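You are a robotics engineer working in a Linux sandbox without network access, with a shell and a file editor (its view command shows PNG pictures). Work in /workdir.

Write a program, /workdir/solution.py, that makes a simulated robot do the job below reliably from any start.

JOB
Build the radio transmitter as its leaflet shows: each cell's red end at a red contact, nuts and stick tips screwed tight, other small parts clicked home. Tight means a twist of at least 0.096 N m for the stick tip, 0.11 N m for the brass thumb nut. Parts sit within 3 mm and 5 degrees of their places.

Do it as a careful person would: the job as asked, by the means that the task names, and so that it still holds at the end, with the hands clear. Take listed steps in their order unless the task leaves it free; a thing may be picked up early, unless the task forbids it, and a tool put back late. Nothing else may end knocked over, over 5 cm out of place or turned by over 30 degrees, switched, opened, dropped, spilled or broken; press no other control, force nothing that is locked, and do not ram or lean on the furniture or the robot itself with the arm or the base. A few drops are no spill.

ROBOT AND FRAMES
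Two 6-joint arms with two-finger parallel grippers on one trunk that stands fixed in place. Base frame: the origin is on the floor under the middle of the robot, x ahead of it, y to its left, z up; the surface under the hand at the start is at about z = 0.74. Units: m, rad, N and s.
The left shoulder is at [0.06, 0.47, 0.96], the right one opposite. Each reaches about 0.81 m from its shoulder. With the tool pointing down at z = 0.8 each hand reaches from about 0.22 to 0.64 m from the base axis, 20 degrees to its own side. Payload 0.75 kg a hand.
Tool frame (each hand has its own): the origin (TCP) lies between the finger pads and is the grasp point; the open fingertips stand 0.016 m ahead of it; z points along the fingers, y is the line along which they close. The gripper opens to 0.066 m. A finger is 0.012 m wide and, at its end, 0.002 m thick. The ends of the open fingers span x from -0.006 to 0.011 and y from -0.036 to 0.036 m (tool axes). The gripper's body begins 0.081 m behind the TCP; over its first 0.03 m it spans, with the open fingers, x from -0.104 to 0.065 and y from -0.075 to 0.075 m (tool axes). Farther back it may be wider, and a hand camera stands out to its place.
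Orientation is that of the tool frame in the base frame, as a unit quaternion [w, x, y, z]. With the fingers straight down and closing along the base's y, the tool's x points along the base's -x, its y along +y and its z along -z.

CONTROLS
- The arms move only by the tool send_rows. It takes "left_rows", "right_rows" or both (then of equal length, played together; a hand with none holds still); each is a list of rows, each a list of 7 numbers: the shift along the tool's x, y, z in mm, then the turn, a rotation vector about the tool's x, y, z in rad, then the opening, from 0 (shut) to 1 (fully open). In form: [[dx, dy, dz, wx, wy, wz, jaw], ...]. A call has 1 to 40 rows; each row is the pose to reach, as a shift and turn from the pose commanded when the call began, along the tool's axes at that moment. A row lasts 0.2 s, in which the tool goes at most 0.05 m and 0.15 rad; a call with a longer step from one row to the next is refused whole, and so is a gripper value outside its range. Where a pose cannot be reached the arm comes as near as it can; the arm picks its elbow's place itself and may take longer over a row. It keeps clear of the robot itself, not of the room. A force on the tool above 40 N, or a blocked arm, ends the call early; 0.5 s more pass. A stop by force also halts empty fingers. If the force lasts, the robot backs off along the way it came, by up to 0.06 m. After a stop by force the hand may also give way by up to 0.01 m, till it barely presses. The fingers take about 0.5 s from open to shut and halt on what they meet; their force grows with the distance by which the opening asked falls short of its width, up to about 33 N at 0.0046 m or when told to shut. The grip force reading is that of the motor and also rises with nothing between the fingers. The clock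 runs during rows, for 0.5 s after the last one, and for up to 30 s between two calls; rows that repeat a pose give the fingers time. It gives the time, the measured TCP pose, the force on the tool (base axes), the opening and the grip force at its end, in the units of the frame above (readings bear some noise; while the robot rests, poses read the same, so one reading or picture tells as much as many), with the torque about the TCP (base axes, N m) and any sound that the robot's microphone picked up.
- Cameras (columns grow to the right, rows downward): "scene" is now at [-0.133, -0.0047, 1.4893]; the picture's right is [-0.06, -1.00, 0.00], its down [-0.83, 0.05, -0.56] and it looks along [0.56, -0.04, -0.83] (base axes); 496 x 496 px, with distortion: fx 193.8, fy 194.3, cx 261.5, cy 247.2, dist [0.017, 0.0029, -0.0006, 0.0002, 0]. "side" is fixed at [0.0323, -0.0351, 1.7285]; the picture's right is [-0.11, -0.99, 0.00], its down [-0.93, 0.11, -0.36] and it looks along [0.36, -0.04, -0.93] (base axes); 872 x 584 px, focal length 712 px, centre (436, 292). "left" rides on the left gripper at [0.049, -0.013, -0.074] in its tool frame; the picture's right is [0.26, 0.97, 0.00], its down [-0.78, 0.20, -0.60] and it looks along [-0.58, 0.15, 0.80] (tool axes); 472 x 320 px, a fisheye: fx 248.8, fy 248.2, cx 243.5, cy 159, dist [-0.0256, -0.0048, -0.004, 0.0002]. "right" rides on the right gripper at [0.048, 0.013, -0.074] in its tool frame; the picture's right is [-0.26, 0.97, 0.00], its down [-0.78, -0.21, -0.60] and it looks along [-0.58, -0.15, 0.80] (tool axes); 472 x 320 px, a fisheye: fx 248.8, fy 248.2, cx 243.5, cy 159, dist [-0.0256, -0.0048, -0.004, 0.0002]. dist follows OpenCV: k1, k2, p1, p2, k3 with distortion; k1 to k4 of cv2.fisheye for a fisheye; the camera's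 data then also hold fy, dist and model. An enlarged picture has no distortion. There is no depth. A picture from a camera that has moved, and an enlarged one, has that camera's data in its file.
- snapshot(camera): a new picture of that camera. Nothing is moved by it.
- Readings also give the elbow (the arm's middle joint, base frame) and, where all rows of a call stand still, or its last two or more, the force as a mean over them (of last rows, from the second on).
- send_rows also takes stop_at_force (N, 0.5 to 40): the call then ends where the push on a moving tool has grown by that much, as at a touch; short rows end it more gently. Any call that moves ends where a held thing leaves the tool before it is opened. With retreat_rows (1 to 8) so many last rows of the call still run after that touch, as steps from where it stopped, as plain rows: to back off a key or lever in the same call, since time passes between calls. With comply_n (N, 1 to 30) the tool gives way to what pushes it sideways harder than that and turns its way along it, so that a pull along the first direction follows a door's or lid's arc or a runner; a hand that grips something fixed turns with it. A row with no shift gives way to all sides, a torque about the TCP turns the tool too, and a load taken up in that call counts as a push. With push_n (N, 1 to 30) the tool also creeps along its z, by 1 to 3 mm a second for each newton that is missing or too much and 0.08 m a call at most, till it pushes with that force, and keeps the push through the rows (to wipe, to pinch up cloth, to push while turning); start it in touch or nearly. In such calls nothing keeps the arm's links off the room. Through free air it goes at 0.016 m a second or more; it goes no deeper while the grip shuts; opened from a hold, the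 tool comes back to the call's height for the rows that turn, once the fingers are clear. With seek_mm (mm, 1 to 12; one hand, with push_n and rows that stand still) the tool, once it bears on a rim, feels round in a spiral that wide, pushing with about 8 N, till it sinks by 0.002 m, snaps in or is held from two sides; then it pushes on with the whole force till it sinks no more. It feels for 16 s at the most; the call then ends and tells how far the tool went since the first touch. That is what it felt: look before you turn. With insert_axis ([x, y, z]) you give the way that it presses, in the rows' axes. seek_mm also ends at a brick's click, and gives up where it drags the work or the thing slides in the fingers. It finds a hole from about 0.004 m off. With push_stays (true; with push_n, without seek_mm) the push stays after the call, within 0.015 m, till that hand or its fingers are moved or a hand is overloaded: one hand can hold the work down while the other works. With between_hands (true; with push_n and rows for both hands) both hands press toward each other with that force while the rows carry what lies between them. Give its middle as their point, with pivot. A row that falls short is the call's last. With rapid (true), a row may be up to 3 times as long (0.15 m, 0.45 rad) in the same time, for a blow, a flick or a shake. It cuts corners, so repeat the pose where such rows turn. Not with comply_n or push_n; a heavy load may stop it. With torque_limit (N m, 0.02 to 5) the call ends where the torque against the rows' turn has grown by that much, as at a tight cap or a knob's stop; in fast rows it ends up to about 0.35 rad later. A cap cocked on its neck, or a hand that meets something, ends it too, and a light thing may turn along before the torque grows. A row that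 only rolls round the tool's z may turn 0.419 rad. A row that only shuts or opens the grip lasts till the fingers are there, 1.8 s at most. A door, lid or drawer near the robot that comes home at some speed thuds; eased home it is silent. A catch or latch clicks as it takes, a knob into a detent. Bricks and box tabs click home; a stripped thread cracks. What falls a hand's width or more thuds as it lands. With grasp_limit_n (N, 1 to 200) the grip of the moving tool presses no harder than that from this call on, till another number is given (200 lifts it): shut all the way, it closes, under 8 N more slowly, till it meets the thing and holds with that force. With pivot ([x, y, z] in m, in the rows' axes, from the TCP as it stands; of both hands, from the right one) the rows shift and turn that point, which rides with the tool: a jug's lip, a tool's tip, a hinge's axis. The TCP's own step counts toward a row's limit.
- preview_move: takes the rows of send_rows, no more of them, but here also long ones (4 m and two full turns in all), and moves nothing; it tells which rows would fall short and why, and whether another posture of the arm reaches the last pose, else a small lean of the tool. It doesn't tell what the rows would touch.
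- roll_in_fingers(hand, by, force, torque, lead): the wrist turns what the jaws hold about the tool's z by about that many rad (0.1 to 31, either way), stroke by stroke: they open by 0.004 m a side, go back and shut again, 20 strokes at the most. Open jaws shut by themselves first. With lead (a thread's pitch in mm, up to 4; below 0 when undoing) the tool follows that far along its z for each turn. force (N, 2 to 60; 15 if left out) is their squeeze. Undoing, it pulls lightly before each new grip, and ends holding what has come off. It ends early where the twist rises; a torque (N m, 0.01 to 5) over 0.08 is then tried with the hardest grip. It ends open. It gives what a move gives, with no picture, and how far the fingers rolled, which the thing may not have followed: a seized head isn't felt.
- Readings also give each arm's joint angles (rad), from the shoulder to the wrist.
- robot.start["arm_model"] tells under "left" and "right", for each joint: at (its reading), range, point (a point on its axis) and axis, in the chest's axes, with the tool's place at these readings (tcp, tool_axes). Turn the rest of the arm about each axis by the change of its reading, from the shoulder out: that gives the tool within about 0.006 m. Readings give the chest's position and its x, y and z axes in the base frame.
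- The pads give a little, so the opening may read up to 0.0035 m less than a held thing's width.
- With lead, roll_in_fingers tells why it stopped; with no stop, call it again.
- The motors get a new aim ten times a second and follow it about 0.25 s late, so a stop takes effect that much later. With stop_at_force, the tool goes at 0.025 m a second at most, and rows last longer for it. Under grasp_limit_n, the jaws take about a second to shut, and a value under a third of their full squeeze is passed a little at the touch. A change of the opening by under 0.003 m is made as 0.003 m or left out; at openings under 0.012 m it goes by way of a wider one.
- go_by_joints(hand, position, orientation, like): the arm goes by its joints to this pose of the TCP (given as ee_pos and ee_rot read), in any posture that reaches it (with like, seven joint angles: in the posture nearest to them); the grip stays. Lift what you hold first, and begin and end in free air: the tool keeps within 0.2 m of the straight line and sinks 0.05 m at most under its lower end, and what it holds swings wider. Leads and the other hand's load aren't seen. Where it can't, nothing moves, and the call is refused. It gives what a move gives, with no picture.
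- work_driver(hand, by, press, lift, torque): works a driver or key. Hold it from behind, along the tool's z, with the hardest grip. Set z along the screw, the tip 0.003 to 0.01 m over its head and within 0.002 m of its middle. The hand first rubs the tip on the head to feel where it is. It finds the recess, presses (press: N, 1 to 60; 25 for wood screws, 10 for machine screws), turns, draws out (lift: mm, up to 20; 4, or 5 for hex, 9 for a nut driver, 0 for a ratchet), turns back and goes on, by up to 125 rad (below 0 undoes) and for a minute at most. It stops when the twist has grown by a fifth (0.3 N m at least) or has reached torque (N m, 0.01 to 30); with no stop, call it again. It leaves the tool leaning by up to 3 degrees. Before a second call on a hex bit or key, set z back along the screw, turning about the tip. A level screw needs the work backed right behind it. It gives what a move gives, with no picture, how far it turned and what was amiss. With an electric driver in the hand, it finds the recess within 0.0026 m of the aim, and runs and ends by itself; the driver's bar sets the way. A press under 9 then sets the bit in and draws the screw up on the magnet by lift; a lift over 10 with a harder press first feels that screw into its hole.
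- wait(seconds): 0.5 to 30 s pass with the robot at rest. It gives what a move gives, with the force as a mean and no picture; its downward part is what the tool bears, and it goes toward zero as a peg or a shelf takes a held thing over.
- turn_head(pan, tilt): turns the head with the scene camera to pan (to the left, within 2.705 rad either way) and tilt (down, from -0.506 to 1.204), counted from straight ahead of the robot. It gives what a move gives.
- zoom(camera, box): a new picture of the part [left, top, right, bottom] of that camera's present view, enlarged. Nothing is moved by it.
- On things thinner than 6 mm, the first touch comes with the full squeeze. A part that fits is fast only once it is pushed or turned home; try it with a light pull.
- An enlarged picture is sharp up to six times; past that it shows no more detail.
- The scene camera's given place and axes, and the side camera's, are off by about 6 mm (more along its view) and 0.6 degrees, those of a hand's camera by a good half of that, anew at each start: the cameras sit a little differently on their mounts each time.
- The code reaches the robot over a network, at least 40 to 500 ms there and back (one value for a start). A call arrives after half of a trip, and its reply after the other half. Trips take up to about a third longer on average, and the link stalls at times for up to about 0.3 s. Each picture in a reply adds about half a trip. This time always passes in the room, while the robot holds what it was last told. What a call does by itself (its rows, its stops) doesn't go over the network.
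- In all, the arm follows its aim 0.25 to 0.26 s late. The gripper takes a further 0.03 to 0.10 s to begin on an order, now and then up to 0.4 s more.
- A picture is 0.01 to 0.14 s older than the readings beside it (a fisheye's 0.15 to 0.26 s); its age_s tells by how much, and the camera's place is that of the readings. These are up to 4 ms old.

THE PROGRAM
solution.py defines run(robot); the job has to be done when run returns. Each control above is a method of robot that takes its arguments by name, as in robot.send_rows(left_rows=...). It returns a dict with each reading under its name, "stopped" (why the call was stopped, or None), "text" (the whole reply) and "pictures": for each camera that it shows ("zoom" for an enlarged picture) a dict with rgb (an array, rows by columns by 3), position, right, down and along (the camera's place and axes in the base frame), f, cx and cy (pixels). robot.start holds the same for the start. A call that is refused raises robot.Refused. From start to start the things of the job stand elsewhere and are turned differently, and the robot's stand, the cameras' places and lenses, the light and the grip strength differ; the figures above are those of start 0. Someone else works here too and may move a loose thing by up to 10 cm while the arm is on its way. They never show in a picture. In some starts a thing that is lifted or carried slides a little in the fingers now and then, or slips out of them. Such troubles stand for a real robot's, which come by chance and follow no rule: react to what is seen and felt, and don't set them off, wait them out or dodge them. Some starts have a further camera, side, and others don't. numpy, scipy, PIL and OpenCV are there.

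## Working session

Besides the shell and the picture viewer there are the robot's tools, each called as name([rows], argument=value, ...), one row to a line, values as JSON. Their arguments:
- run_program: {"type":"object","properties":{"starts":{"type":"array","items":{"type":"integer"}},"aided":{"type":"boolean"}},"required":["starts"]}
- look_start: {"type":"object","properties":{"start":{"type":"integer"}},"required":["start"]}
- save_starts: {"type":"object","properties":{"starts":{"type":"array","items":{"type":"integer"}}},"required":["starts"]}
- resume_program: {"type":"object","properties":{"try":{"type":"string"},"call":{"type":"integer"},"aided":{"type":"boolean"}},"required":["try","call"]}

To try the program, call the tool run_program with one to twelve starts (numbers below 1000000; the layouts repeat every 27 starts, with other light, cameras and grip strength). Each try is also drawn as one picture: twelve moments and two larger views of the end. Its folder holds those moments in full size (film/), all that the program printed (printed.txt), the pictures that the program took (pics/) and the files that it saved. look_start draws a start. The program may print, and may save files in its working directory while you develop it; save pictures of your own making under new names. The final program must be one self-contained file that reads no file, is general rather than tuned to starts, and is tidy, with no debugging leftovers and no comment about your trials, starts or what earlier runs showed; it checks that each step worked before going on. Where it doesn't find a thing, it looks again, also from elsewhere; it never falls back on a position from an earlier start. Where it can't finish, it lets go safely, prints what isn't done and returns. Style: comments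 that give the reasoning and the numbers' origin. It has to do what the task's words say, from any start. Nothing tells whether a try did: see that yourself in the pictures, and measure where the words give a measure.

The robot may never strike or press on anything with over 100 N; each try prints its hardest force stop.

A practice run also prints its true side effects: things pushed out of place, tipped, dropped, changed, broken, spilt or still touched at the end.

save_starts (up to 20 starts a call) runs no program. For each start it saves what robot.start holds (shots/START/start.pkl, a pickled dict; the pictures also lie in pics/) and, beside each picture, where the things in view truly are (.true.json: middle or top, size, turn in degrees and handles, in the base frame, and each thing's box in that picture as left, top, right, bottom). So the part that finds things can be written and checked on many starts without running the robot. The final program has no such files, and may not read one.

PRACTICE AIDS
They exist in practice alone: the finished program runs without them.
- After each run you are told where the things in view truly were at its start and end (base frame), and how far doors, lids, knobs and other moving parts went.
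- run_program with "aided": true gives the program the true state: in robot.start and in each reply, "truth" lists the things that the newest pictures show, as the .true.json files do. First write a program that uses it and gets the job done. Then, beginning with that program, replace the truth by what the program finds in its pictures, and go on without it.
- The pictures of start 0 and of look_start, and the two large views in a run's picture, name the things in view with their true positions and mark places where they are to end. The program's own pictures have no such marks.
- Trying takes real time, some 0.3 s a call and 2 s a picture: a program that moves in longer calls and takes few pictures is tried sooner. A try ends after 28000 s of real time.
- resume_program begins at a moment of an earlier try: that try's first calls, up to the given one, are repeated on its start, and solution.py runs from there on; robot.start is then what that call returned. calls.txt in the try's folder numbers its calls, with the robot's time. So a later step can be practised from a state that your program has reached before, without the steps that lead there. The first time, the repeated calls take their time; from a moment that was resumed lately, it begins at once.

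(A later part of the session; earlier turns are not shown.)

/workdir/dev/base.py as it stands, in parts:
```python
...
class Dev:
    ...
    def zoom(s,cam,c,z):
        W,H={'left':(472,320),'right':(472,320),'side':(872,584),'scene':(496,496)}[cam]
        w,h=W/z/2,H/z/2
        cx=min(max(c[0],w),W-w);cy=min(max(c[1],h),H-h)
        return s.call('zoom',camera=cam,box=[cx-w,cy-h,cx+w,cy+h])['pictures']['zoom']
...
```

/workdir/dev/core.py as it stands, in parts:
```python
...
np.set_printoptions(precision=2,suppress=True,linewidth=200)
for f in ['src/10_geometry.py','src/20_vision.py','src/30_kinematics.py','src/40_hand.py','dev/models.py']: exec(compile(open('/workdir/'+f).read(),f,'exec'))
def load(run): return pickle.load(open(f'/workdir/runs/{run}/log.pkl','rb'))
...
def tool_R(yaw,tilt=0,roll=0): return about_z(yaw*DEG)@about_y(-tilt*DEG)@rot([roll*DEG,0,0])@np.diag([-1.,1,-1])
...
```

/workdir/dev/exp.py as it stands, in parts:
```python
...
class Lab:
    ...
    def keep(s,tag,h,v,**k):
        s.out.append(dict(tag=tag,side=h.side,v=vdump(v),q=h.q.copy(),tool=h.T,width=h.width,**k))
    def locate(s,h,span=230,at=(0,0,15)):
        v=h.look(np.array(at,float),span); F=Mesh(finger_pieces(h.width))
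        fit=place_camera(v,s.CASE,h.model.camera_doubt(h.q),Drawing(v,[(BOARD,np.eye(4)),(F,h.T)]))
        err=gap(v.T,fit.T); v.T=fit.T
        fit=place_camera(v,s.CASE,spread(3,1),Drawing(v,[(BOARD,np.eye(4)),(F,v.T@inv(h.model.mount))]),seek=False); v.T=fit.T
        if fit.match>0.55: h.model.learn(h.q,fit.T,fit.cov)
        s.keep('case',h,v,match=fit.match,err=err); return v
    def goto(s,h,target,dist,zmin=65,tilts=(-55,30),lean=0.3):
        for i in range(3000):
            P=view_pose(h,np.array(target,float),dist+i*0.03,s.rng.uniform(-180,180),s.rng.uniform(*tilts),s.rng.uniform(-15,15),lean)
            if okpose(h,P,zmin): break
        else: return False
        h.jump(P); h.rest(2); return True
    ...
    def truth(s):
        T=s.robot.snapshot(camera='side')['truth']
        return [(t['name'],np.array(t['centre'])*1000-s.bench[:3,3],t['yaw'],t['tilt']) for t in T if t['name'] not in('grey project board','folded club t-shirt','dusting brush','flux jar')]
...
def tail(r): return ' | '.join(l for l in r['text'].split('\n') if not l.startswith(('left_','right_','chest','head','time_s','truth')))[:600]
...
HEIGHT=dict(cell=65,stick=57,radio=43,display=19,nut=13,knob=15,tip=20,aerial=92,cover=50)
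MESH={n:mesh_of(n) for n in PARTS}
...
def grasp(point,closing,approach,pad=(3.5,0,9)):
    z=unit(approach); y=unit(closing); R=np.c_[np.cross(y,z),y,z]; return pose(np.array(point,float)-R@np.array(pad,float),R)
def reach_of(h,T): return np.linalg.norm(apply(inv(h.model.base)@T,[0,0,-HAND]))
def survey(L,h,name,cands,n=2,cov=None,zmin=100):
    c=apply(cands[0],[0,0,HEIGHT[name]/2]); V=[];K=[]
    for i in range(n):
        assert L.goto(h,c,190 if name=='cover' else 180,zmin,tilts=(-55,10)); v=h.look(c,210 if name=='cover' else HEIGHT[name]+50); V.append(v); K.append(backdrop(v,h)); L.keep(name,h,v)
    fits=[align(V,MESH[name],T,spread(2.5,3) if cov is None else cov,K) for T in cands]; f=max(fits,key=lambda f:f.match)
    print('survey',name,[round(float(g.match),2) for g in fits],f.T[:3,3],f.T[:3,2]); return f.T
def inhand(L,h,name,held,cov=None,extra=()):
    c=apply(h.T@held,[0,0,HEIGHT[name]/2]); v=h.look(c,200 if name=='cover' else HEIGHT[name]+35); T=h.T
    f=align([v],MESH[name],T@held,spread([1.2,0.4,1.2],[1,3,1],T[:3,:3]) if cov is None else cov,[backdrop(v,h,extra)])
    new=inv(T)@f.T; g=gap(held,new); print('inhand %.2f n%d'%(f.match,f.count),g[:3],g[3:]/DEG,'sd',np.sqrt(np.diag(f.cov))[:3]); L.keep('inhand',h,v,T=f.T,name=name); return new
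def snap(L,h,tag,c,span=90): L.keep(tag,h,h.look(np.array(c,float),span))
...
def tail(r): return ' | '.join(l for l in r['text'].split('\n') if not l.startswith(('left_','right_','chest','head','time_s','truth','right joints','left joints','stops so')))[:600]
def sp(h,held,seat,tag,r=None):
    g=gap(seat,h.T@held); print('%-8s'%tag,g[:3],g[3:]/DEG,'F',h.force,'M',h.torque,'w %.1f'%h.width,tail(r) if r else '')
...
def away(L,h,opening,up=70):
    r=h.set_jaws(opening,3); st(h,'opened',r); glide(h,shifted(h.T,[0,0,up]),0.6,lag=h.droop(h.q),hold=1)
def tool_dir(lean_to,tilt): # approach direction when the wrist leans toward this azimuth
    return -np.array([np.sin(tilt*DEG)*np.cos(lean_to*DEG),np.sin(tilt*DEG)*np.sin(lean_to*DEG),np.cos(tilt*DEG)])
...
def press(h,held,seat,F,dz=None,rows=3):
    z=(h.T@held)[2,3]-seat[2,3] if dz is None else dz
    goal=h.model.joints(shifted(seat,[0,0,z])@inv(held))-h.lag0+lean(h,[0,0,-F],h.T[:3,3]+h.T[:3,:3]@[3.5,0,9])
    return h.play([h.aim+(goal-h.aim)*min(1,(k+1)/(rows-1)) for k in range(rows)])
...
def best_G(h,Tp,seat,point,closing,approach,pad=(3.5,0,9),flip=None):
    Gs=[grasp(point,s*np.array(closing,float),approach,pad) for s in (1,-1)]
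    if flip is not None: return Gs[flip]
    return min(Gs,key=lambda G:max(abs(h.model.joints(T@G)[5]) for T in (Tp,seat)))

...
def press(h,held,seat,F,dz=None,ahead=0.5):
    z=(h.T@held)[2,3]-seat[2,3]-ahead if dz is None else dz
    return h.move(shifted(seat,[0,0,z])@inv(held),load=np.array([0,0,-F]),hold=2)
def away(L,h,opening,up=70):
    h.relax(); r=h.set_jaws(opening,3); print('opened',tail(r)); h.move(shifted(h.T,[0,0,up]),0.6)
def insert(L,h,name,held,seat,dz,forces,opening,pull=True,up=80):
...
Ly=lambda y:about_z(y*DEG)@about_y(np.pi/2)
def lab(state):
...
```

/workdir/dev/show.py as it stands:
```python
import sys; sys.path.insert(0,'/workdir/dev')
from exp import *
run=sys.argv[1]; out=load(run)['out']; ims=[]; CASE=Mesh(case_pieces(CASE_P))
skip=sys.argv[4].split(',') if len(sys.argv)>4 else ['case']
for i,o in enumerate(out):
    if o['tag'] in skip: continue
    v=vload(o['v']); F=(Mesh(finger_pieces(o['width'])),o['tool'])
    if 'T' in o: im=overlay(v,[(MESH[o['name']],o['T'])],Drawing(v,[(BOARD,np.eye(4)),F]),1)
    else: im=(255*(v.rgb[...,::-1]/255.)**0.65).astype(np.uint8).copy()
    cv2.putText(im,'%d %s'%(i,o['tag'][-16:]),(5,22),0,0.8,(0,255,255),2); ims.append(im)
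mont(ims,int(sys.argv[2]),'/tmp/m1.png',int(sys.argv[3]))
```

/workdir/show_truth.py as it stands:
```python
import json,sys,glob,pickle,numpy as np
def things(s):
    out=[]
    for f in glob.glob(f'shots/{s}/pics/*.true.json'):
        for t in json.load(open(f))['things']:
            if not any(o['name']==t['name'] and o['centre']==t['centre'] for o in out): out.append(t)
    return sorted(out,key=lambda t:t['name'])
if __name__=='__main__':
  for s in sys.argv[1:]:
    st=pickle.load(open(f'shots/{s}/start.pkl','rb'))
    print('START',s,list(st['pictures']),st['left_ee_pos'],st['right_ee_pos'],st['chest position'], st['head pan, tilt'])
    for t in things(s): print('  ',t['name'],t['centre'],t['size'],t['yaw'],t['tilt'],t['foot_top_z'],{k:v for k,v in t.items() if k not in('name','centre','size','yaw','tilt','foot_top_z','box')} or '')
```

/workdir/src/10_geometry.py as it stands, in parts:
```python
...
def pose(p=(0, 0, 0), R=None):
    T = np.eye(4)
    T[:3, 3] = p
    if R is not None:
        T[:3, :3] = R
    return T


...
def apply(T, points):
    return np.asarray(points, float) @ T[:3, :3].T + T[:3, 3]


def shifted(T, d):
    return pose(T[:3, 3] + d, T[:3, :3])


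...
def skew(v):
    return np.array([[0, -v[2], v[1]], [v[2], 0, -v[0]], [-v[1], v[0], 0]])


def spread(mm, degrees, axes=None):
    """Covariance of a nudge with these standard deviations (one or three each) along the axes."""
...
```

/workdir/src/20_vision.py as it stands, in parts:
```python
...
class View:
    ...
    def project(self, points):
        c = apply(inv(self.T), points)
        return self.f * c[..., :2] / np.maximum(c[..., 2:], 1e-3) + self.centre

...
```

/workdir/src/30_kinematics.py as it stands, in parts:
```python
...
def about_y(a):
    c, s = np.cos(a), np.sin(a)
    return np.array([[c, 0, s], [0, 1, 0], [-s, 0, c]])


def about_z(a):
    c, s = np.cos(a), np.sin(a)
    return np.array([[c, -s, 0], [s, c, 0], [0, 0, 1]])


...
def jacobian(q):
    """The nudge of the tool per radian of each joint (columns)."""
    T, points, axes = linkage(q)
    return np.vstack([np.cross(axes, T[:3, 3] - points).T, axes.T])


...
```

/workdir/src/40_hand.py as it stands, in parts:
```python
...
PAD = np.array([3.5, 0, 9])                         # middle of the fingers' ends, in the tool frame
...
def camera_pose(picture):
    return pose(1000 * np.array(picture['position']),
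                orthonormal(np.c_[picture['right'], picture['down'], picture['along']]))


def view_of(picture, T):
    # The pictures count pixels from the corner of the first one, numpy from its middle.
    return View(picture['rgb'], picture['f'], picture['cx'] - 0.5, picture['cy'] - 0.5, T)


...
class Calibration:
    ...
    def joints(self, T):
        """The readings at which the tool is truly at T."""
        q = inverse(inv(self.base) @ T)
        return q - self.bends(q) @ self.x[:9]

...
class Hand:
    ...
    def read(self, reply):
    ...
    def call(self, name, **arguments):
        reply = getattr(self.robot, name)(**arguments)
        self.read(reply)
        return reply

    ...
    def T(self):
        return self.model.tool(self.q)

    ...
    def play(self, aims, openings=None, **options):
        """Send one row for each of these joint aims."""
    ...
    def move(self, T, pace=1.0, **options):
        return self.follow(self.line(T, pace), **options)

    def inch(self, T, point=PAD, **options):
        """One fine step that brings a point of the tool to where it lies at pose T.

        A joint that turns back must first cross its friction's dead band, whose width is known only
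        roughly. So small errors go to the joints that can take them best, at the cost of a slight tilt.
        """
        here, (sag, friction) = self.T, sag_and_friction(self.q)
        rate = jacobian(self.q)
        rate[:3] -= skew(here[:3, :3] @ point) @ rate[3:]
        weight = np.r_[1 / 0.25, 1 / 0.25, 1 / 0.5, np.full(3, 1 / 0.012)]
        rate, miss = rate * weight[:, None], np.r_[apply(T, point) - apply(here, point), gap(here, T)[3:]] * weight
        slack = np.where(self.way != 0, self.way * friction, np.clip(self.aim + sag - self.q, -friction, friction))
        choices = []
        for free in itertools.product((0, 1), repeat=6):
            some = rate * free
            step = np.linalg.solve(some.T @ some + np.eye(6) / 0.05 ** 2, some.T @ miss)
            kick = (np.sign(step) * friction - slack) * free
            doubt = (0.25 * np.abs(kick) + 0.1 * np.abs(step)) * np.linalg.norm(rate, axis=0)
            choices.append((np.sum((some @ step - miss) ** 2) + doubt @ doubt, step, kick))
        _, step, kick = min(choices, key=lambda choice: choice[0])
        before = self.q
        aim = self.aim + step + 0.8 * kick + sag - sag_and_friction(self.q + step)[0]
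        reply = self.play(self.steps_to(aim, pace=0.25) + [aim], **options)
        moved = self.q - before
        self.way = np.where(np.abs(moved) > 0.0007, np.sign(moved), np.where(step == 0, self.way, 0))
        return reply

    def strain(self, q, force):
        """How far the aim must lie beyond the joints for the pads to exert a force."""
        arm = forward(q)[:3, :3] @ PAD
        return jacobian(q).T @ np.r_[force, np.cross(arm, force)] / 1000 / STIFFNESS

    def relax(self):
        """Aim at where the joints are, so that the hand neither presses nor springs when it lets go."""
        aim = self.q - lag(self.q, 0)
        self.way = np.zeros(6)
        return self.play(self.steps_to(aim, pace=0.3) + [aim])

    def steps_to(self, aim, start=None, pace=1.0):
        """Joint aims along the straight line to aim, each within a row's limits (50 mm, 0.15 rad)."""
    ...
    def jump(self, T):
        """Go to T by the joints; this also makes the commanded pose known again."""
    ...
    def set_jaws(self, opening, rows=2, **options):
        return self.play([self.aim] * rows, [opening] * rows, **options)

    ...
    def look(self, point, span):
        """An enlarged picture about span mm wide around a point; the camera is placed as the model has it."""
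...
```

View /tmp/m1.png

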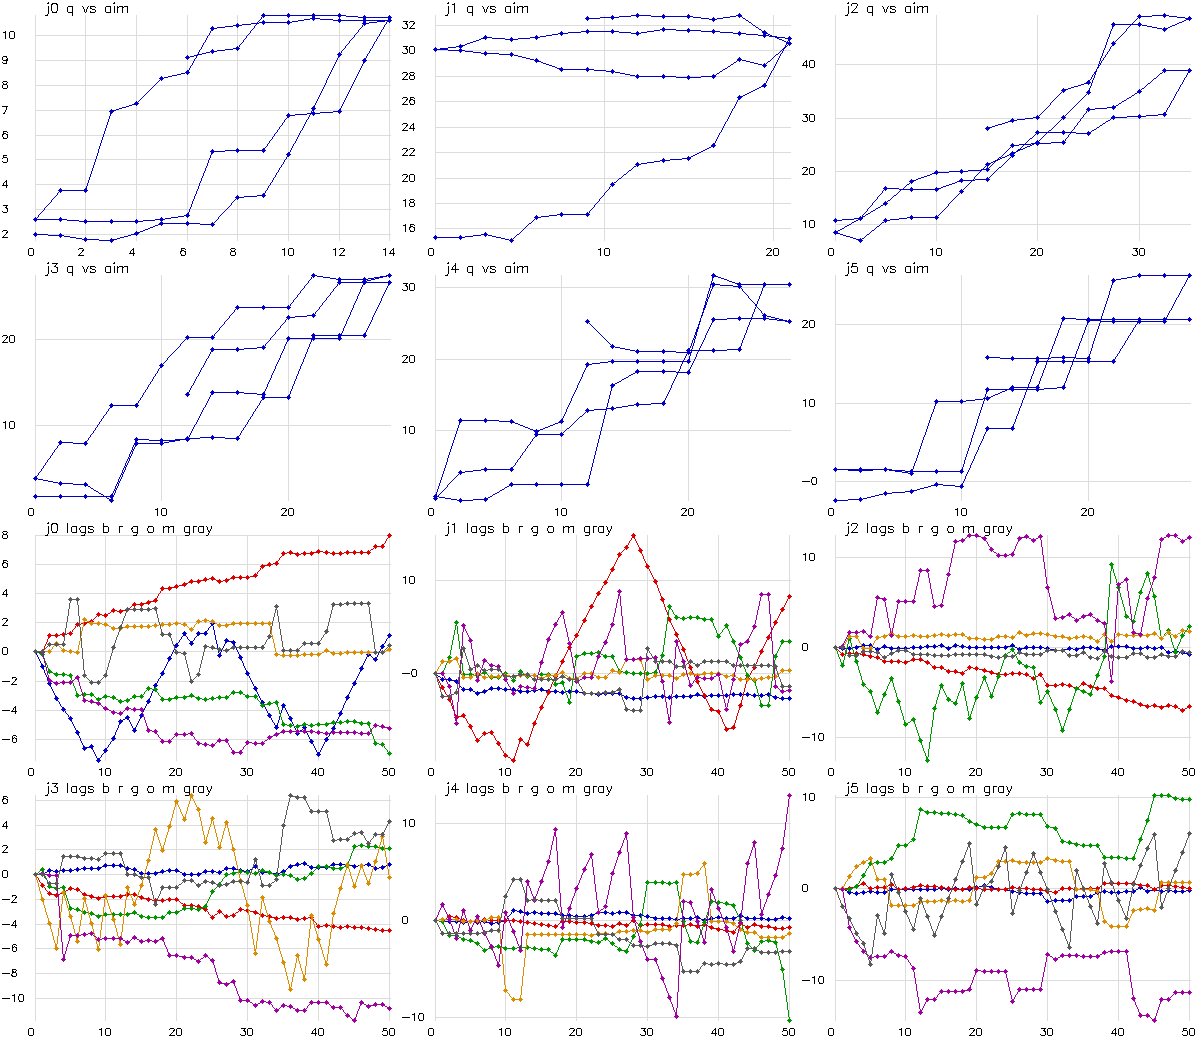

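```bash
cd /workdir; python3 - <<'E'
s=open('src/40_hand.py').read()
a=s.index("    def inch("); b=s.index("    def strain(")
s=s[:a]+'''    def inch(self, T, point, sink=0.0, **options):
        """One fine step that brings a point of the tool over where it lies at pose T, and sink mm lower.

        Turret and wrist take the sideways error. The shoulder's friction is worth a centimetre, so it
        is never asked to turn back, and the elbow hardly moves the tool outwards when the arm is long.
        """
        here = self.T
        miss = np.r_[0.8 * (apply(T, point) - apply(here, point))[:2], -sink, 0, 0, 0]
        rate = jacobian(self.q)
        rate[:3] -= skew(here[:3, :3] @ point) @ rate[3:]
        weight = np.r_[4, 4, 2, np.full(3, 1 / 0.03)]
        rate, ease = rate * weight[:, None], np.array([0.05, 0.05 if sink else 0.001, 0.004, 0.004, 0.02, 0.004])
        step = np.linalg.solve(rate.T @ rate + np.diag(ease ** -2), rate.T @ (miss * weight))
        aim = self.aim + step
        # The turret stays put till its aim is about 0.003 rad ahead, on either side.
        if abs(step[0]) < 0.0006:
            aim[0] = self.aim[0]
        elif np.sign(step[0]) * (self.aim[0] - self.q[0]) < 0.002:
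            aim[0] = self.q[0] + step[0] + 0.002 * np.sign(step[0])
        return self.play(self.steps_to(aim, pace=0.25) + [aim], **options)

'''+s[b:]
open('src/40_hand.py','w').write(s)
s=open('dev/exp.py').read()
s+='''
def err(h,P,point): return apply(h.T,point)-apply(P,point)
def settle(h,P,point,dz,tol=0.6,n=10,log=None):
    """come down till point is dz above its place at P and within tol sideways"""
    h.move(shifted(P,[0,0,dz+7]),0.5)
    for i in range(n+6):
        e=err(h,P,point)
        if log is not None: log.append(e.round(1).tolist())
        if e[2]<dz+1 and (np.hypot(*e[:2])<tol or i>=n): break
        h.inch(P,point,float(np.clip(e[2]-dz,0,2.5)) if e[2]>dz+1 else 0)
def pick(L,h,name,Tp,G,opening,up=70,point=PAD,**o):
    P=Tp@G; print('pick reach %.0f'%reach_of(h,P),h.model.joints(P))
    h.jump(shifted(P,[0,0,up])); h.set_jaws(opening); log=[]; settle(h,P,point,0,1.0,5,log); print('at grasp',len(log),log[-1])
    r=h.set_jaws(0,3,**o); held=inv(h.T)@Tp; print('w %.1f'%h.width,tail(r))
    h.move(shifted(P,[0,0,up]),0.6); return held
def hover(L,h,held,seat,dz,up=60):
    P=seat@inv(held); print('place reach %.0f'%reach_of(h,P),h.model.joints(P))
    h.jump(shifted(P,[0,0,up])); log=[]; settle(h,P,held[:3,3],dz,0.5,10,log); print('hover',len(log),log[-1])
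def sinkin(h,held,seat,steps,d=1.5):
    for i in range(steps):
        r=h.inch(seat@inv(held),held[:3,3],d); sp(h,held,seat,'sink',r)
'''
open('dev/exp.py','w').write(s)
E
cat > solution.py <<'E'
import sys; sys.path.insert(0,'/workdir/dev')
from exp import *
@lab('013_start1')
def run(L):
    h=L.H['right']
    Tp=survey(L,h,'nut',[pose([-11,-267,0])]); Tp=pose(Tp[:3,3]*[1,1,0])
    seat=pose([6,-84,37])
    G=best_G(h,Tp,seat,[0,0,7],[1,-1,0],[0,0,-1],(1.5,0,11))
    held=pick(L,h,'nut',Tp,G,32,90,point=np.array([1.5,0,11])); held=inhand(L,h,'nut',held,spread([2.5,.5,2],[1,3,1],h.T[:3,:3])); print(held[:3,3])
    hover(L,h,held,seat,14,70); snap(L,h,'hover',[6,-84,50],60)
    sinkin(h,held,seat,7); snap(L,h,'on',[6,-84,50],60)
    for i in range(4):
        r=h.call('roll_in_fingers',hand='right',by=6.28,force=15,torque=0.13,lead=0.8); sp(h,held,seat,'roll',r); snap(L,h,'rolled',[6,-84,50],60)
        print([t for t in L.truth() if 'nut' in t[0] or 'case' in t[0]])
E
```

```text
(no output)
```

resume_program(try="013_start1", call=157, aided=true)

```text
start 1: the program ran to its end; ended at 343 s after 40 calls; force stops 0; side effects: none; picture: runs/024_start1/film.png
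truly, at the start (base frame, m): stick unit middle [0.595, -0.07, 0.776], turned -98.0 degrees; stick unit middle [0.592, -0.288, 0.776], turned -64.0 degrees; transmitter cover middle [0.51, 0.185, 0.773], turned 0.0 degrees; lithium cell middle [0.286, 0.205, 0.757], turned 4.0 degrees; stick tip middle [0.32, -0.17, 0.758], turned -90.0 degrees; trim knob middle [0.594, -0.137, 0.756], turned -74.0 degrees; brass thumb nut middle [0.34, -0.299, 0.754], turned -76.0 degrees; lithium cell middle [0.331, 0.087, 0.757], turned -3.0 degrees; stick tip middle [0.431, -0.189, 0.755], turned 29.0 degrees; trim knob middle [0.571, -0.22, 0.756], turned -157.0 degrees; brass thumb nut middle [0.475, -0.287, 0.754], turned -162.0 degrees; display module middle [0.357, -0.219, 0.757], turned 34.0 degrees; radio module middle [0.513, -0.147, 0.76], turned 124.0 degrees; transmitter aerial middle [0.435, -0.275, 0.794], turned -90.0 degrees; folded club t-shirt middle [0.43, -0.468, 0.771], turned -89.0 degrees; folded club t-shirt middle [0.438, -0.463, 0.75], turned -91.0 degrees
truly, at the end (base frame, m): stick unit middle [0.595, -0.07, 0.776], turned -98.0 degrees; stick unit middle [0.592, -0.288, 0.776], turned -64.0 degrees; transmitter cover middle [0.51, 0.185, 0.773], turned 0.0 degrees; lithium cell middle [0.286, 0.205, 0.757], turned 4.0 degrees; stick tip middle [0.32, -0.17, 0.758], turned -90.0 degrees; trim knob middle [0.594, -0.137, 0.756], turned -74.0 degrees; brass thumb nut middle [0.34, -0.299, 0.754], turned -76.0 degrees; lithium cell middle [0.331, 0.087, 0.757], turned -3.0 degrees; stick tip middle [0.43, -0.188, 0.754], turned 119.0 degrees; trim knob middle [0.571, -0.22, 0.756], turned -157.0 degrees; brass thumb nut middle [0.492, -0.106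, 0.796], turned -147.0 degrees; display module middle [0.357, -0.219, 0.757], turned 34.0 degrees; radio module middle [0.513, -0.147, 0.76], turned 124.0 degrees; transmitter aerial middle [0.425, -0.285, 0.794], turned -94.0 degrees; transmitter case middle [0.487, -0.022, 0.773], turned -91.0 degrees; grey project board middle [0.455, -0.02, 0.75], turned -90.0 degrees
survey nut [0.53] [ -11.37 -267.71   -1.32] [-0.01 -0.    1.  ]
pick reach 451 [ 0.44  0.64  1.66 -0.04  0.82 -0.4 ]
at grasp 3 [-0.2, -0.5, -1.6]
w 18.7 
inhand 0.34 n234 [-1.71 -0.35  1.15] [-0.79 -0.16  0.01] sd [0.34 0.17 0.39]
[ 0.3  -0.03 17.78]
place reach 565 [ 0.73  0.93  0.93 -0.06  1.24 -0.09]
hover 4 [-0.2, 0.4, 11.7]
sink     [ 0.04  0.9  11.3 ] [ 0.24 -0.26 -0.04] F [2.  1.7 0.6] M [-0.05  0.08  0.  ] w 18.7 
sink     [-0.11 -0.85 10.04] [ 0.03 -0.03 -0.01] F [-3.6 -3.1  0.1] M [ 0.04 -0.11  0.  ] w 18.7 
sink     [-0.34 -0.74  9.17] [-0.01  0.01 -0.03] F [-2.2 -1.6  0.8] M [ 0.01  0.08 -0.03] w 18.7 
sink     [0.1  0.1  6.79] [-0.03  0.04 -0.01] F [-1.8 -3.7  1.4] M [0.12 0.22 0.  ] w 18.7 
sink     [0.53 0.06 6.34] [-0.03  0.03 -0.03] F [-4.9 -4.3  3.7] M [ 0.1   0.2  -0.01] w 18.7 
sink     [0.87 0.18 6.14] [ 0.03 -0.03 -0.03] F [-0.9 -0.2  7.3] M [-0.06  0.28 -0.01] w 18.7 
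sink     [1.04 0.24 6.23] [ 0.04 -0.07 -0.03] F [-0.7 -1.2 10.3] M [-0.05  0.29 -0.03] w 18.7 
roll     [ 1.6  -1.09 11.44] [-0.34  0.74  0.51] F [-0.04  0.1   0.25] M [ 0.03 -0.1   0.  ] w 65.9 fingers rolled: 6.283 | strokes: 4
[('brass thumb nut', array([-145., -279.,    6.]), -76.0, 0), ('brass thumb nut', array([  9., -85.,  50.]), -149.0, 0), ('transmitter case', array([ 2., -1., 25.]), -90.0, 0)]
roll     [ 2.57 -0.6  14.68] [-0.3   0.64  1.8 ] F [2.01 1.81 0.26] M [-0.05  0.11  0.02] w 29.6 fingers rolled: 6.283 | strokes: 4
[('brass thumb nut', array([-145., -279.,    6.]), -76.0, 0), ('brass thumb nut', array([  8., -86.,  50.]), -147.0, 0), ('transmitter case', array([ 2., -2., 25.]), -90.0, 0)]
roll     [ 0.36 -1.85 11.65] [  -0.14   -1.2  -124.3 ] F [-1.67 -1.11 -0.41] M [0.02 0.03 0.02] w 29.6 fingers rolled: 6.283 | strokes: 4
[('brass thumb nut', array([-145., -279.,    6.]), -76.0, 0), ('brass thumb nut', array([  6., -86.,  49.]), -147.0, 0), ('transmitter case', array([ 2., -2., 25.]), -91.0, 0)]
roll     [ 0.16 -1.52 11.24] [  -0.2    -1.06 -123.34] F [ 0.55  0.53 -0.53] M [-0.02  0.06 -0.03] w 30.8 fingers rolled: 6.283 | strokes: 3
[('brass thumb nut', array([-145., -279.,    6.]), -76.0, 0), ('brass thumb nut', array([  7., -86.,  48.]), -147.0, 0), ('transmitter case', array([ 2., -2., 25.]), -91.0, 0)]
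calls 197
```

```bash
cd /workdir; python3 dev/show.py 024_start1 5 280; head -20 runs/024_start1/printed.txt | cut -c1-250
```

```text
survey nut [0.53] [ -11.37 -267.71   -1.32] [-0.01 -0.    1.  ]
pick reach 451 [ 0.44  0.64  1.66 -0.04  0.82 -0.4 ]
at grasp 3 [-0.2, -0.5, -1.6]
w 18.7 
inhand 0.34 n234 [-1.71 -0.35  1.15] [-0.79 -0.16  0.01] sd [0.34 0.17 0.39]
[ 0.3  -0.03 17.78]
place reach 565 [ 0.73  0.93  0.93 -0.06  1.24 -0.09]
hover 4 [-0.2, 0.4, 11.7]
sink     [ 0.04  0.9  11.3 ] [ 0.24 -0.26 -0.04] F [2.  1.7 0.6] M [-0.05  0.08  0.  ] w 18.7 
sink     [-0.11 -0.85 10.04] [ 0.03 -0.03 -0.01] F [-3.6 -3.1  0.1] M [ 0.04 -0.11  0.  ] w 18.7 
sink     [-0.34 -0.74  9.17] [-0.01  0.01 -0.03] F [-2.2 -1.6  0.8] M [ 0.01  0.08 -0.03] w 18.7 
sink     [0.1  0.1  6.79] [-0.03  0.04 -0.01] F [-1.8 -3.7  1.4] M [0.12 0.22 0.  ] w 18.7 
sink     [0.53 0.06 6.34] [-0.03  0.03 -0.03] F [-4.9 -4.3  3.7] M [ 0.1   0.2  -0.01] w 18.7 
sink     [0.87 0.18 6.14] [ 0.03 -0.03 -0.03] F [-0.9 -0.2  7.3] M [-0.06  0.28 -0.01] w 18.7 
sink     [1.04 0.24 6.23] [ 0.04 -0.07 -0.03] F [-0.7 -1.2 10.3] M [-0.05  0.29 -0.03] w 18.7 
roll     [ 1.6  -1.09 11.44] [-0.34  0.74  0.51] F [-0.04  0.1   0.25] M [ 0.03 -0.1   0.  ] w 65.9 fingers rolled: 6.283 | strokes: 4
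[('brass thumb nut', array([-145., -279.,    6.]), -76.0, 0), ('brass thumb nut', array([  9., -85.,  50.]), -149.0, 0), ('transmitter case', array([ 2., -1., 25.]), -90.0, 0)]
roll     [ 2.57 -0.6  14.68] [-0.3   0.64  1.8 ] F [2.01 1.81 0.26] M [-0.05  0.11  0.02] w 29.6 fingers rolled: 6.283 | strokes: 4
[('brass thumb nut', array([-145., -279.,    6.]), -76.0, 0), ('brass thumb nut', array([  8., -86.,  50.]), -147.0, 0), ('transmitter case', array([ 2., -2., 25.]), -90.0, 0)]
roll     [ 0.36 -1.85 11.65] [  -0.14   -1.2  -124.3 ] F [-1.67 -1.11 -0.41] M [0.02 0.03 0.02] w 29.6 fingers rolled: 6.283 | strokes: 4
```

View /tmp/m1.png

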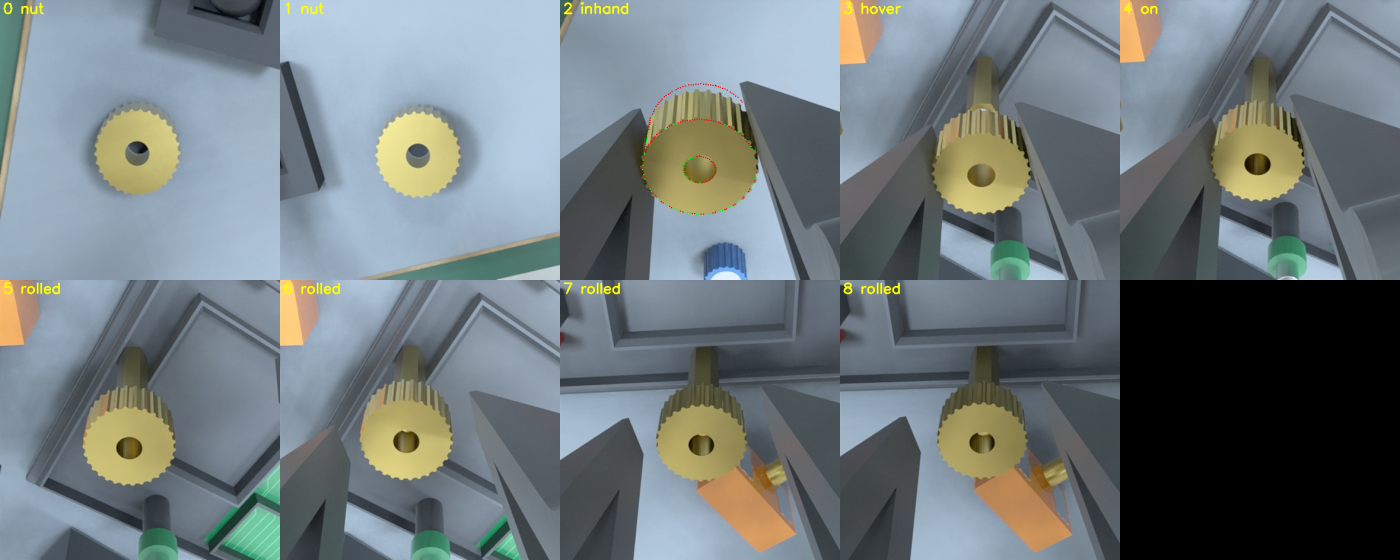

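```bash
cd /workdir; cat >> dev/exp.py <<'E'

def put(L,h,held,T,opening,up=60,dz=0.5):
    P=T@inv(held); print('put reach %.0f'%reach_of(h,P),h.model.joints(P))
    h.jump(shifted(P,[0,0,up])); settle(h,P,held[:3,3],dz,3,0); r=h.set_jaws(opening,3); print('opened',tail(r)); h.move(shifted(h.T,[0,0,up]),0.6)
def push(h,held,seat,forces):
    for n in forces:
        r=press(h,held,seat,n); sp(h,held,seat,'push%d'%n,r)
        if 'heard' in r['text']: break
def only(L,*names): print([(t[0],t[1].round(0).tolist(),t[2],t[3]) for t in L.truth() if any(n in t[0] for n in names)])
E
cat > solution.py <<'E'
import sys; sys.path.insert(0,'/workdir/dev')
from exp import *
@lab('013_start1')
def run(L):
    h=L.H['right']
    Tp=survey(L,h,'radio',[pose([10,-139,12],Ly(34))],cov=spread(3,4))
    print(Tp)
    T1=pose([-60,-150,12],Ly(-146))
    G=best_G(h,Tp,T1,[0,0,8],[0,1,0],[1,0,0],(3.5,0,11))
    held=pick(L,h,'radio',Tp,G,52,70)
    put(L,h,held,T1,52)
    Tp=survey(L,h,'radio',[T1],cov=spread(3,4))
    T2=pose([-30,-165,0],about_z(34*DEG+np.pi)@about_y(20*DEG)); T2[2,3]=-apply(T2,MESH['radio'].points)[:,2].min()
    Gs=[grasp([0,0,8],[0,s,0],[np.cos(35*DEG),0,-np.sin(35*DEG)],(3.5,0,11)) for s in (1,-1)]
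    for G in Gs: print(h.model.joints(Tp@G),(Tp@G)[:3,0],h.model.joints(T2@G),reach_of(h,T2@G))
    G=[G for G in Gs if (Tp@G)[2,0]>0][0]
    T2=pose([-30,-165,0],about_z(34*DEG)@about_y(20*DEG)); T2[2,3]=-apply(T2,MESH['radio'].points)[:,2].min()
    print('alt',h.model.joints(T2@G),reach_of(h,T2@G))
    held=pick(L,h,'radio',Tp,G,52,90); held=inhand(L,h,'radio',held,spread([2,.5,2],[1,4,1],h.T[:3,:3]))
    only(L,'radio')
    T2=pose([-70,-150,0],about_z(-146*DEG)@about_y(20*DEG)); T2[2,3]=-apply(T2,MESH['radio'].points)[:,2].min()
    put(L,h,held,T2,52); only(L,'radio')
    Tp=survey(L,h,'radio',[pose([-65,-147,0],about_z(-146*DEG))],cov=spread(4,5))
    seat=pose([42,0,5.5],about_z(np.pi))
    G=best_G(h,Tp,seat,[0,0,11],[0,1,0],tool_dir(0,33),(3.5,0,11))
    held=pick(L,h,'radio',Tp,G,50,90); held=inhand(L,h,'radio',held,spread([2,.5,2],[1,4,1],h.T[:3,:3]))
    hover(L,h,held,seat,9,70); snap(L,h,'hover',[42,0,15],80); sinkin(h,held,seat,5)
    push(h,held,seat,(4,8,12,16,20,24,28))
    h.relax(); held=inhand(L,h,'radio',held,spread([2,.5,2],[1,4,1],h.T[:3,:3])); sp(h,held,seat,'unload')
    away(L,h,44); snap(L,h,'after',[42,0,15],80); only(L,'radio','case')
E
```

```text
(no output)
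```

resume_program(try="013_start1", call=157, aided=true)

```text
start 1: the program crashed; ended at 238 s after 40 calls; force stops 0; side effects: radio module is still touched; picture: runs/025_start1/film.png
truly, at the start (base frame, m): stick unit middle [0.595, -0.07, 0.776], turned -98.0 degrees; stick unit middle [0.592, -0.288, 0.776], turned -64.0 degrees; transmitter cover middle [0.51, 0.185, 0.773], turned 0.0 degrees; lithium cell middle [0.286, 0.205, 0.757], turned 4.0 degrees; stick tip middle [0.32, -0.17, 0.758], turned -90.0 degrees; trim knob middle [0.594, -0.137, 0.756], turned -74.0 degrees; brass thumb nut middle [0.34, -0.299, 0.754], turned -76.0 degrees; lithium cell middle [0.331, 0.087, 0.757], turned -3.0 degrees; stick tip middle [0.431, -0.189, 0.755], turned 29.0 degrees; trim knob middle [0.571, -0.22, 0.756], turned -157.0 degrees; brass thumb nut middle [0.475, -0.287, 0.754], turned -162.0 degrees; display module middle [0.357, -0.219, 0.757], turned 34.0 degrees; radio module middle [0.513, -0.147, 0.76], turned 124.0 degrees; transmitter aerial middle [0.435, -0.275, 0.794], turned -90.0 degrees; folded club t-shirt middle [0.43, -0.468, 0.771], turned -89.0 degrees; folded club t-shirt middle [0.438, -0.463, 0.75], turned -91.0 degrees
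truly, at the end (base frame, m): stick unit middle [0.595, -0.07, 0.776], turned -98.0 degrees; stick unit middle [0.592, -0.288, 0.776], turned -64.0 degrees; transmitter cover middle [0.51, 0.185, 0.773], turned 0.0 degrees; lithium cell middle [0.286, 0.205, 0.757], turned 4.0 degrees; stick tip middle [0.32, -0.17, 0.758], turned -90.0 degrees; trim knob middle [0.594, -0.137, 0.756], turned -74.0 degrees; brass thumb nut middle [0.34, -0.299, 0.754], turned -76.0 degrees; lithium cell middle [0.331, 0.087, 0.757], turned -3.0 degrees; stick tip middle [0.432, -0.191, 0.754], turned -61.0 degrees; trim knob middle [0.571, -0.22, 0.756], turned -157.0 degrees; brass thumb nut middle [0.475, -0.287, 0.754], turned -162.0 degrees; display module middle [0.357, -0.219, 0.757], turned 34.0 degrees; radio module middle [0.406, -0.18, 0.856], turned -57.0 degrees; transmitter aerial middle [0.425, -0.285, 0.794], turned -92.0 degrees; grey project board middle [0.455, -0.02, 0.75], turned -90.0 degrees; transmitter case middle [0.485, -0.02, 0.773], turned -90.0 degrees
survey radio [0.94] [   9.42 -139.1    12.5 ] [ 0.83  0.56 -0.01]
[[  -0.     -0.56    0.83    9.42]
 [  -0.      0.83    0.56 -139.1 ]
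 [  -1.     -0.     -0.01   12.5 ]
 [   0.      0.      0.      1.  ]]
pick reach 545 [ 0.64  0.91  1.1  -0.04  1.12  0.01]
at grasp 3 [0.1, 0.2, 0.6]
w 34.7 
put reach 459 [ 0.71  0.65  1.61 -0.04  0.85 -3.07]
opened 
survey radio [0.28] [ -60.23 -145.65   18.7 ] [-0.8  -0.59 -0.09]
[ 0.83  0.51  2.17 -2.36  0.3  -0.77] [0.56 0.52 0.64] [ 0.64  1.29  0.46 -0.02  1.98 -3.14] 600.5640937318958
[ 0.82  0.51  2.15 -2.31  0.29  2.31] [-0.56 -0.52 -0.64] [ 0.64  1.43  0.19 -0.02  2.11  0.  ] 606.4682726217168
alt [ 0.66  0.55  2.02 -2.46  0.02  2.43] 370.43925988710635
pick reach 332 [ 0.83  0.51  2.17 -2.36  0.3  -0.77]
at grasp 4 [-0.5, 0.7, 0.4]
w 36.3 
inhand 0.70 n440 [ 0.04 -1.94 -1.75] [ -2.49 -10.53  -0.41] sd [0.08 0.11 0.2 ]
[('radio module', [-79.0, -160.0, 108.0], -57.0, 88)]
put reach 542 [ 0.69  0.94  1.12  0.04  1.49 -3.1 ]
calls 196
Traceback (most recent call last):
  File "/workdir/dev/exp.py", line 152, in run
    try: f(L)
         ~^^^
  File "solution.py", line 22, in run
    put(L,h,held,T2,52); only(L,'radio')
    ~~~^^^^^^^^^^^^^^^^
  File "/workdir/dev/exp.py", line 180, in put
    h.jump(shifted(P,[0,0,up])); settle(h,P,held[:3,3],dz,3,0); r=h.set_jaws(opening,3); print('opened',tail(r)); h.move(shifted(h.T,[0,0,up]),0.6)
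    ~~~~~~^^^^^^^^^^^^^^^^^^^^^
  File "src/40_hand.py", line 264, in jump
  File "src/40_hand.py", line 156, in call
  File "/workdir/dev/core.py", line 86, in f
    r=getattr(s.robot,name)(**k); s.log.append(dict(name=name,k=k,r={a:b for a,b in r.items() if a!='pictures'}))
Refused: it found no way there; nothing moved
```

```bash
cd /workdir; python3 dev/show.py 025_start1 6 230
```

```text
(no output)
```

View /tmp/m1.png

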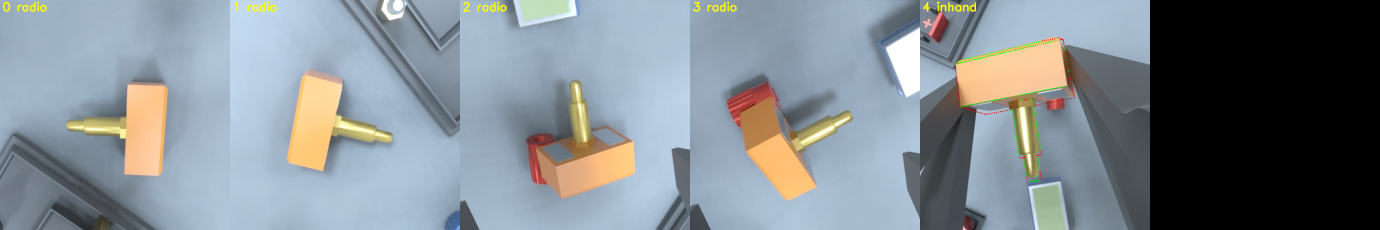

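```bash
cd /workdir; cat > /tmp/a.py <<'E'
import sys; sys.path.insert(0,'/workdir')
from show_truth import *
off={3:(100,0),21:(50,-50),24:(50,-50),26:(0,-50)}
for s in range(27):
    o=np.array([485,-20,748])+[*off.get(s,(0,0)),0]; out=[]
    for t in things(s):
        n=t['name'].split()[-1]; n={'module':t['name'].split()[0]}.get(n,n)
        c=np.round(np.array(t['centre'])*1000-o).astype(int)
        if n not in('nut','display','cell','radio','tip','unit','aerial','cover','knob'): continue
        low=round(t['foot_top_z'][0]*1000-748)
        usual=t['tilt']==0 or (n in('radio','tip') and t['tilt']==90)
        if n=='radio' and t['foot_top_z'][1]-t['foot_top_z'][0]>0.026: usual=False
        if not usual or low!=0 or (n=='cover' and (abs(c[0]-25)>3 or abs(c[1]-205)>3)): out.append('%s(%d,%d,%d)t%d'%(n,*c,t['tilt']))
    print(s,' '.join(out))
E
python3 /tmp/a.py
```

```text
0 display(-212,-110,6)t48 tip(-136,-137,6)t90
1 
2 nut(-209,-213,0)t20 display(-210,-70,1)t0 cell(-92,269,9)t133 tip(-163,-120,6)t90 unit(151,-269,26)t17
3 radio(-42,-322,13)t0
4 cover(-6,225,25)t0 knob(-222,-120,1)t90
5 
6 radio(-207,-88,10)t89 cover(38,207,25)t0
7 knob(-220,-51,0)t90
8 cell(-169,239,9)t22
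9 
10 
11 cell(-202,203,9)t15 tip(-193,-120,6)t90 cover(15,187,25)t0
12 tip(-210,-66,2)t66
13 radio(-207,-140,11)t79 tip(-210,-92,-2)t90 tip(-145,-131,6)t90
14 nut(-209,-234,0)t22 knob(-218,61,0)t90
15 
16 nut(-209,-281,0)t22
17 cell(-219,302,1)t158 tip(-192,-86,6)t90 tip(-159,-223,6)t90
18 
19 radio(-221,-132,7)t97
20 tip(-221,-240,-2)t90 unit(155,-254,25)t15 knob(-210,5,3)t31
21 nut(-227,-229,-2)t180 cell(-204,170,8)t14 knob(-210,-142,0)t0
22 
23 tip(-191,-174,6)t90 knob(-209,-8,0)t0
24 
25 nut(-213,-229,2)t90 tip(-209,-155,-2)t90 cover(-13,201,25)t0
26 tip(-207,-170,3)t57 unit(151,-275,27)t15 cover(13,206,25)t0 knob(-219,-30,0)t90
```

```bash
cd /workdir; cat > solution.py <<'E'
import sys; sys.path.insert(0,'/workdir/dev')
from exp import *
SHORT={'brass thumb nut':'nut','display module':'display','lithium cell':'cell','radio module':'radio','stick tip':'tip','stick unit':'stick','transmitter aerial':'aerial','transmitter cover':'cover','trim knob':'knob'}
@lab(None)
def run(L):
    R=L.robot
    for k in L.H: L.H[k].jump(inv(L.bench)@pose([335,440 if k=='left' else -440,1010],tool_R(0)))
    r=R.snapshot(camera='scene'); p=r['pictures']['scene']; L.out.append(dict(tag='scene',pic=p,bench=L.bench,truth=r['truth']))
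    v=view_of(p,inv(L.bench)@camera_pose(p))
    for y in (-230,0,230):
        px=v.project(np.array([[x,y+b,z] for x in(-250,180) for b in(-135,135) for z in(0,60)])); c=(px.min(0)+px.max(0))/2; half=max((px.max(0)-px.min(0)).max()/2,42)
        p=R.zoom(camera='scene',box=[float(a) for a in (*(c-half),*(c+half))])['pictures']['zoom']; L.out.append(dict(tag='zoom',pic=p))
    for k in ('left','right'):
        h=L.H[k]
        for i in range(5): L.goto(h,(0,0,15),L.rng.uniform(190,240),100); L.locate(h)
        for t in R.snapshot(camera='scene')['truth']:
            c=np.array(t['centre'])*1000-L.bench[:3,3]
            if t['name'] in SHORT and (c[1]>20)==(k=='left'):
                n=SHORT[t['name']]
                if n in('stick','knob','nut') and t['tilt']==0 and c[0]>-190 and L.rng.random()<0.5: continue
                for i in range(2):
                    if not L.goto(h,c,190,100,tilts=(-55,10)): break
                    v=h.look(c,280 if n=='cover' else HEIGHT[n]+70); L.keep(n,h,v,c=c,truth=R.truth)
        h.jump(L.park[k])
E
```

```text
(no output)
```

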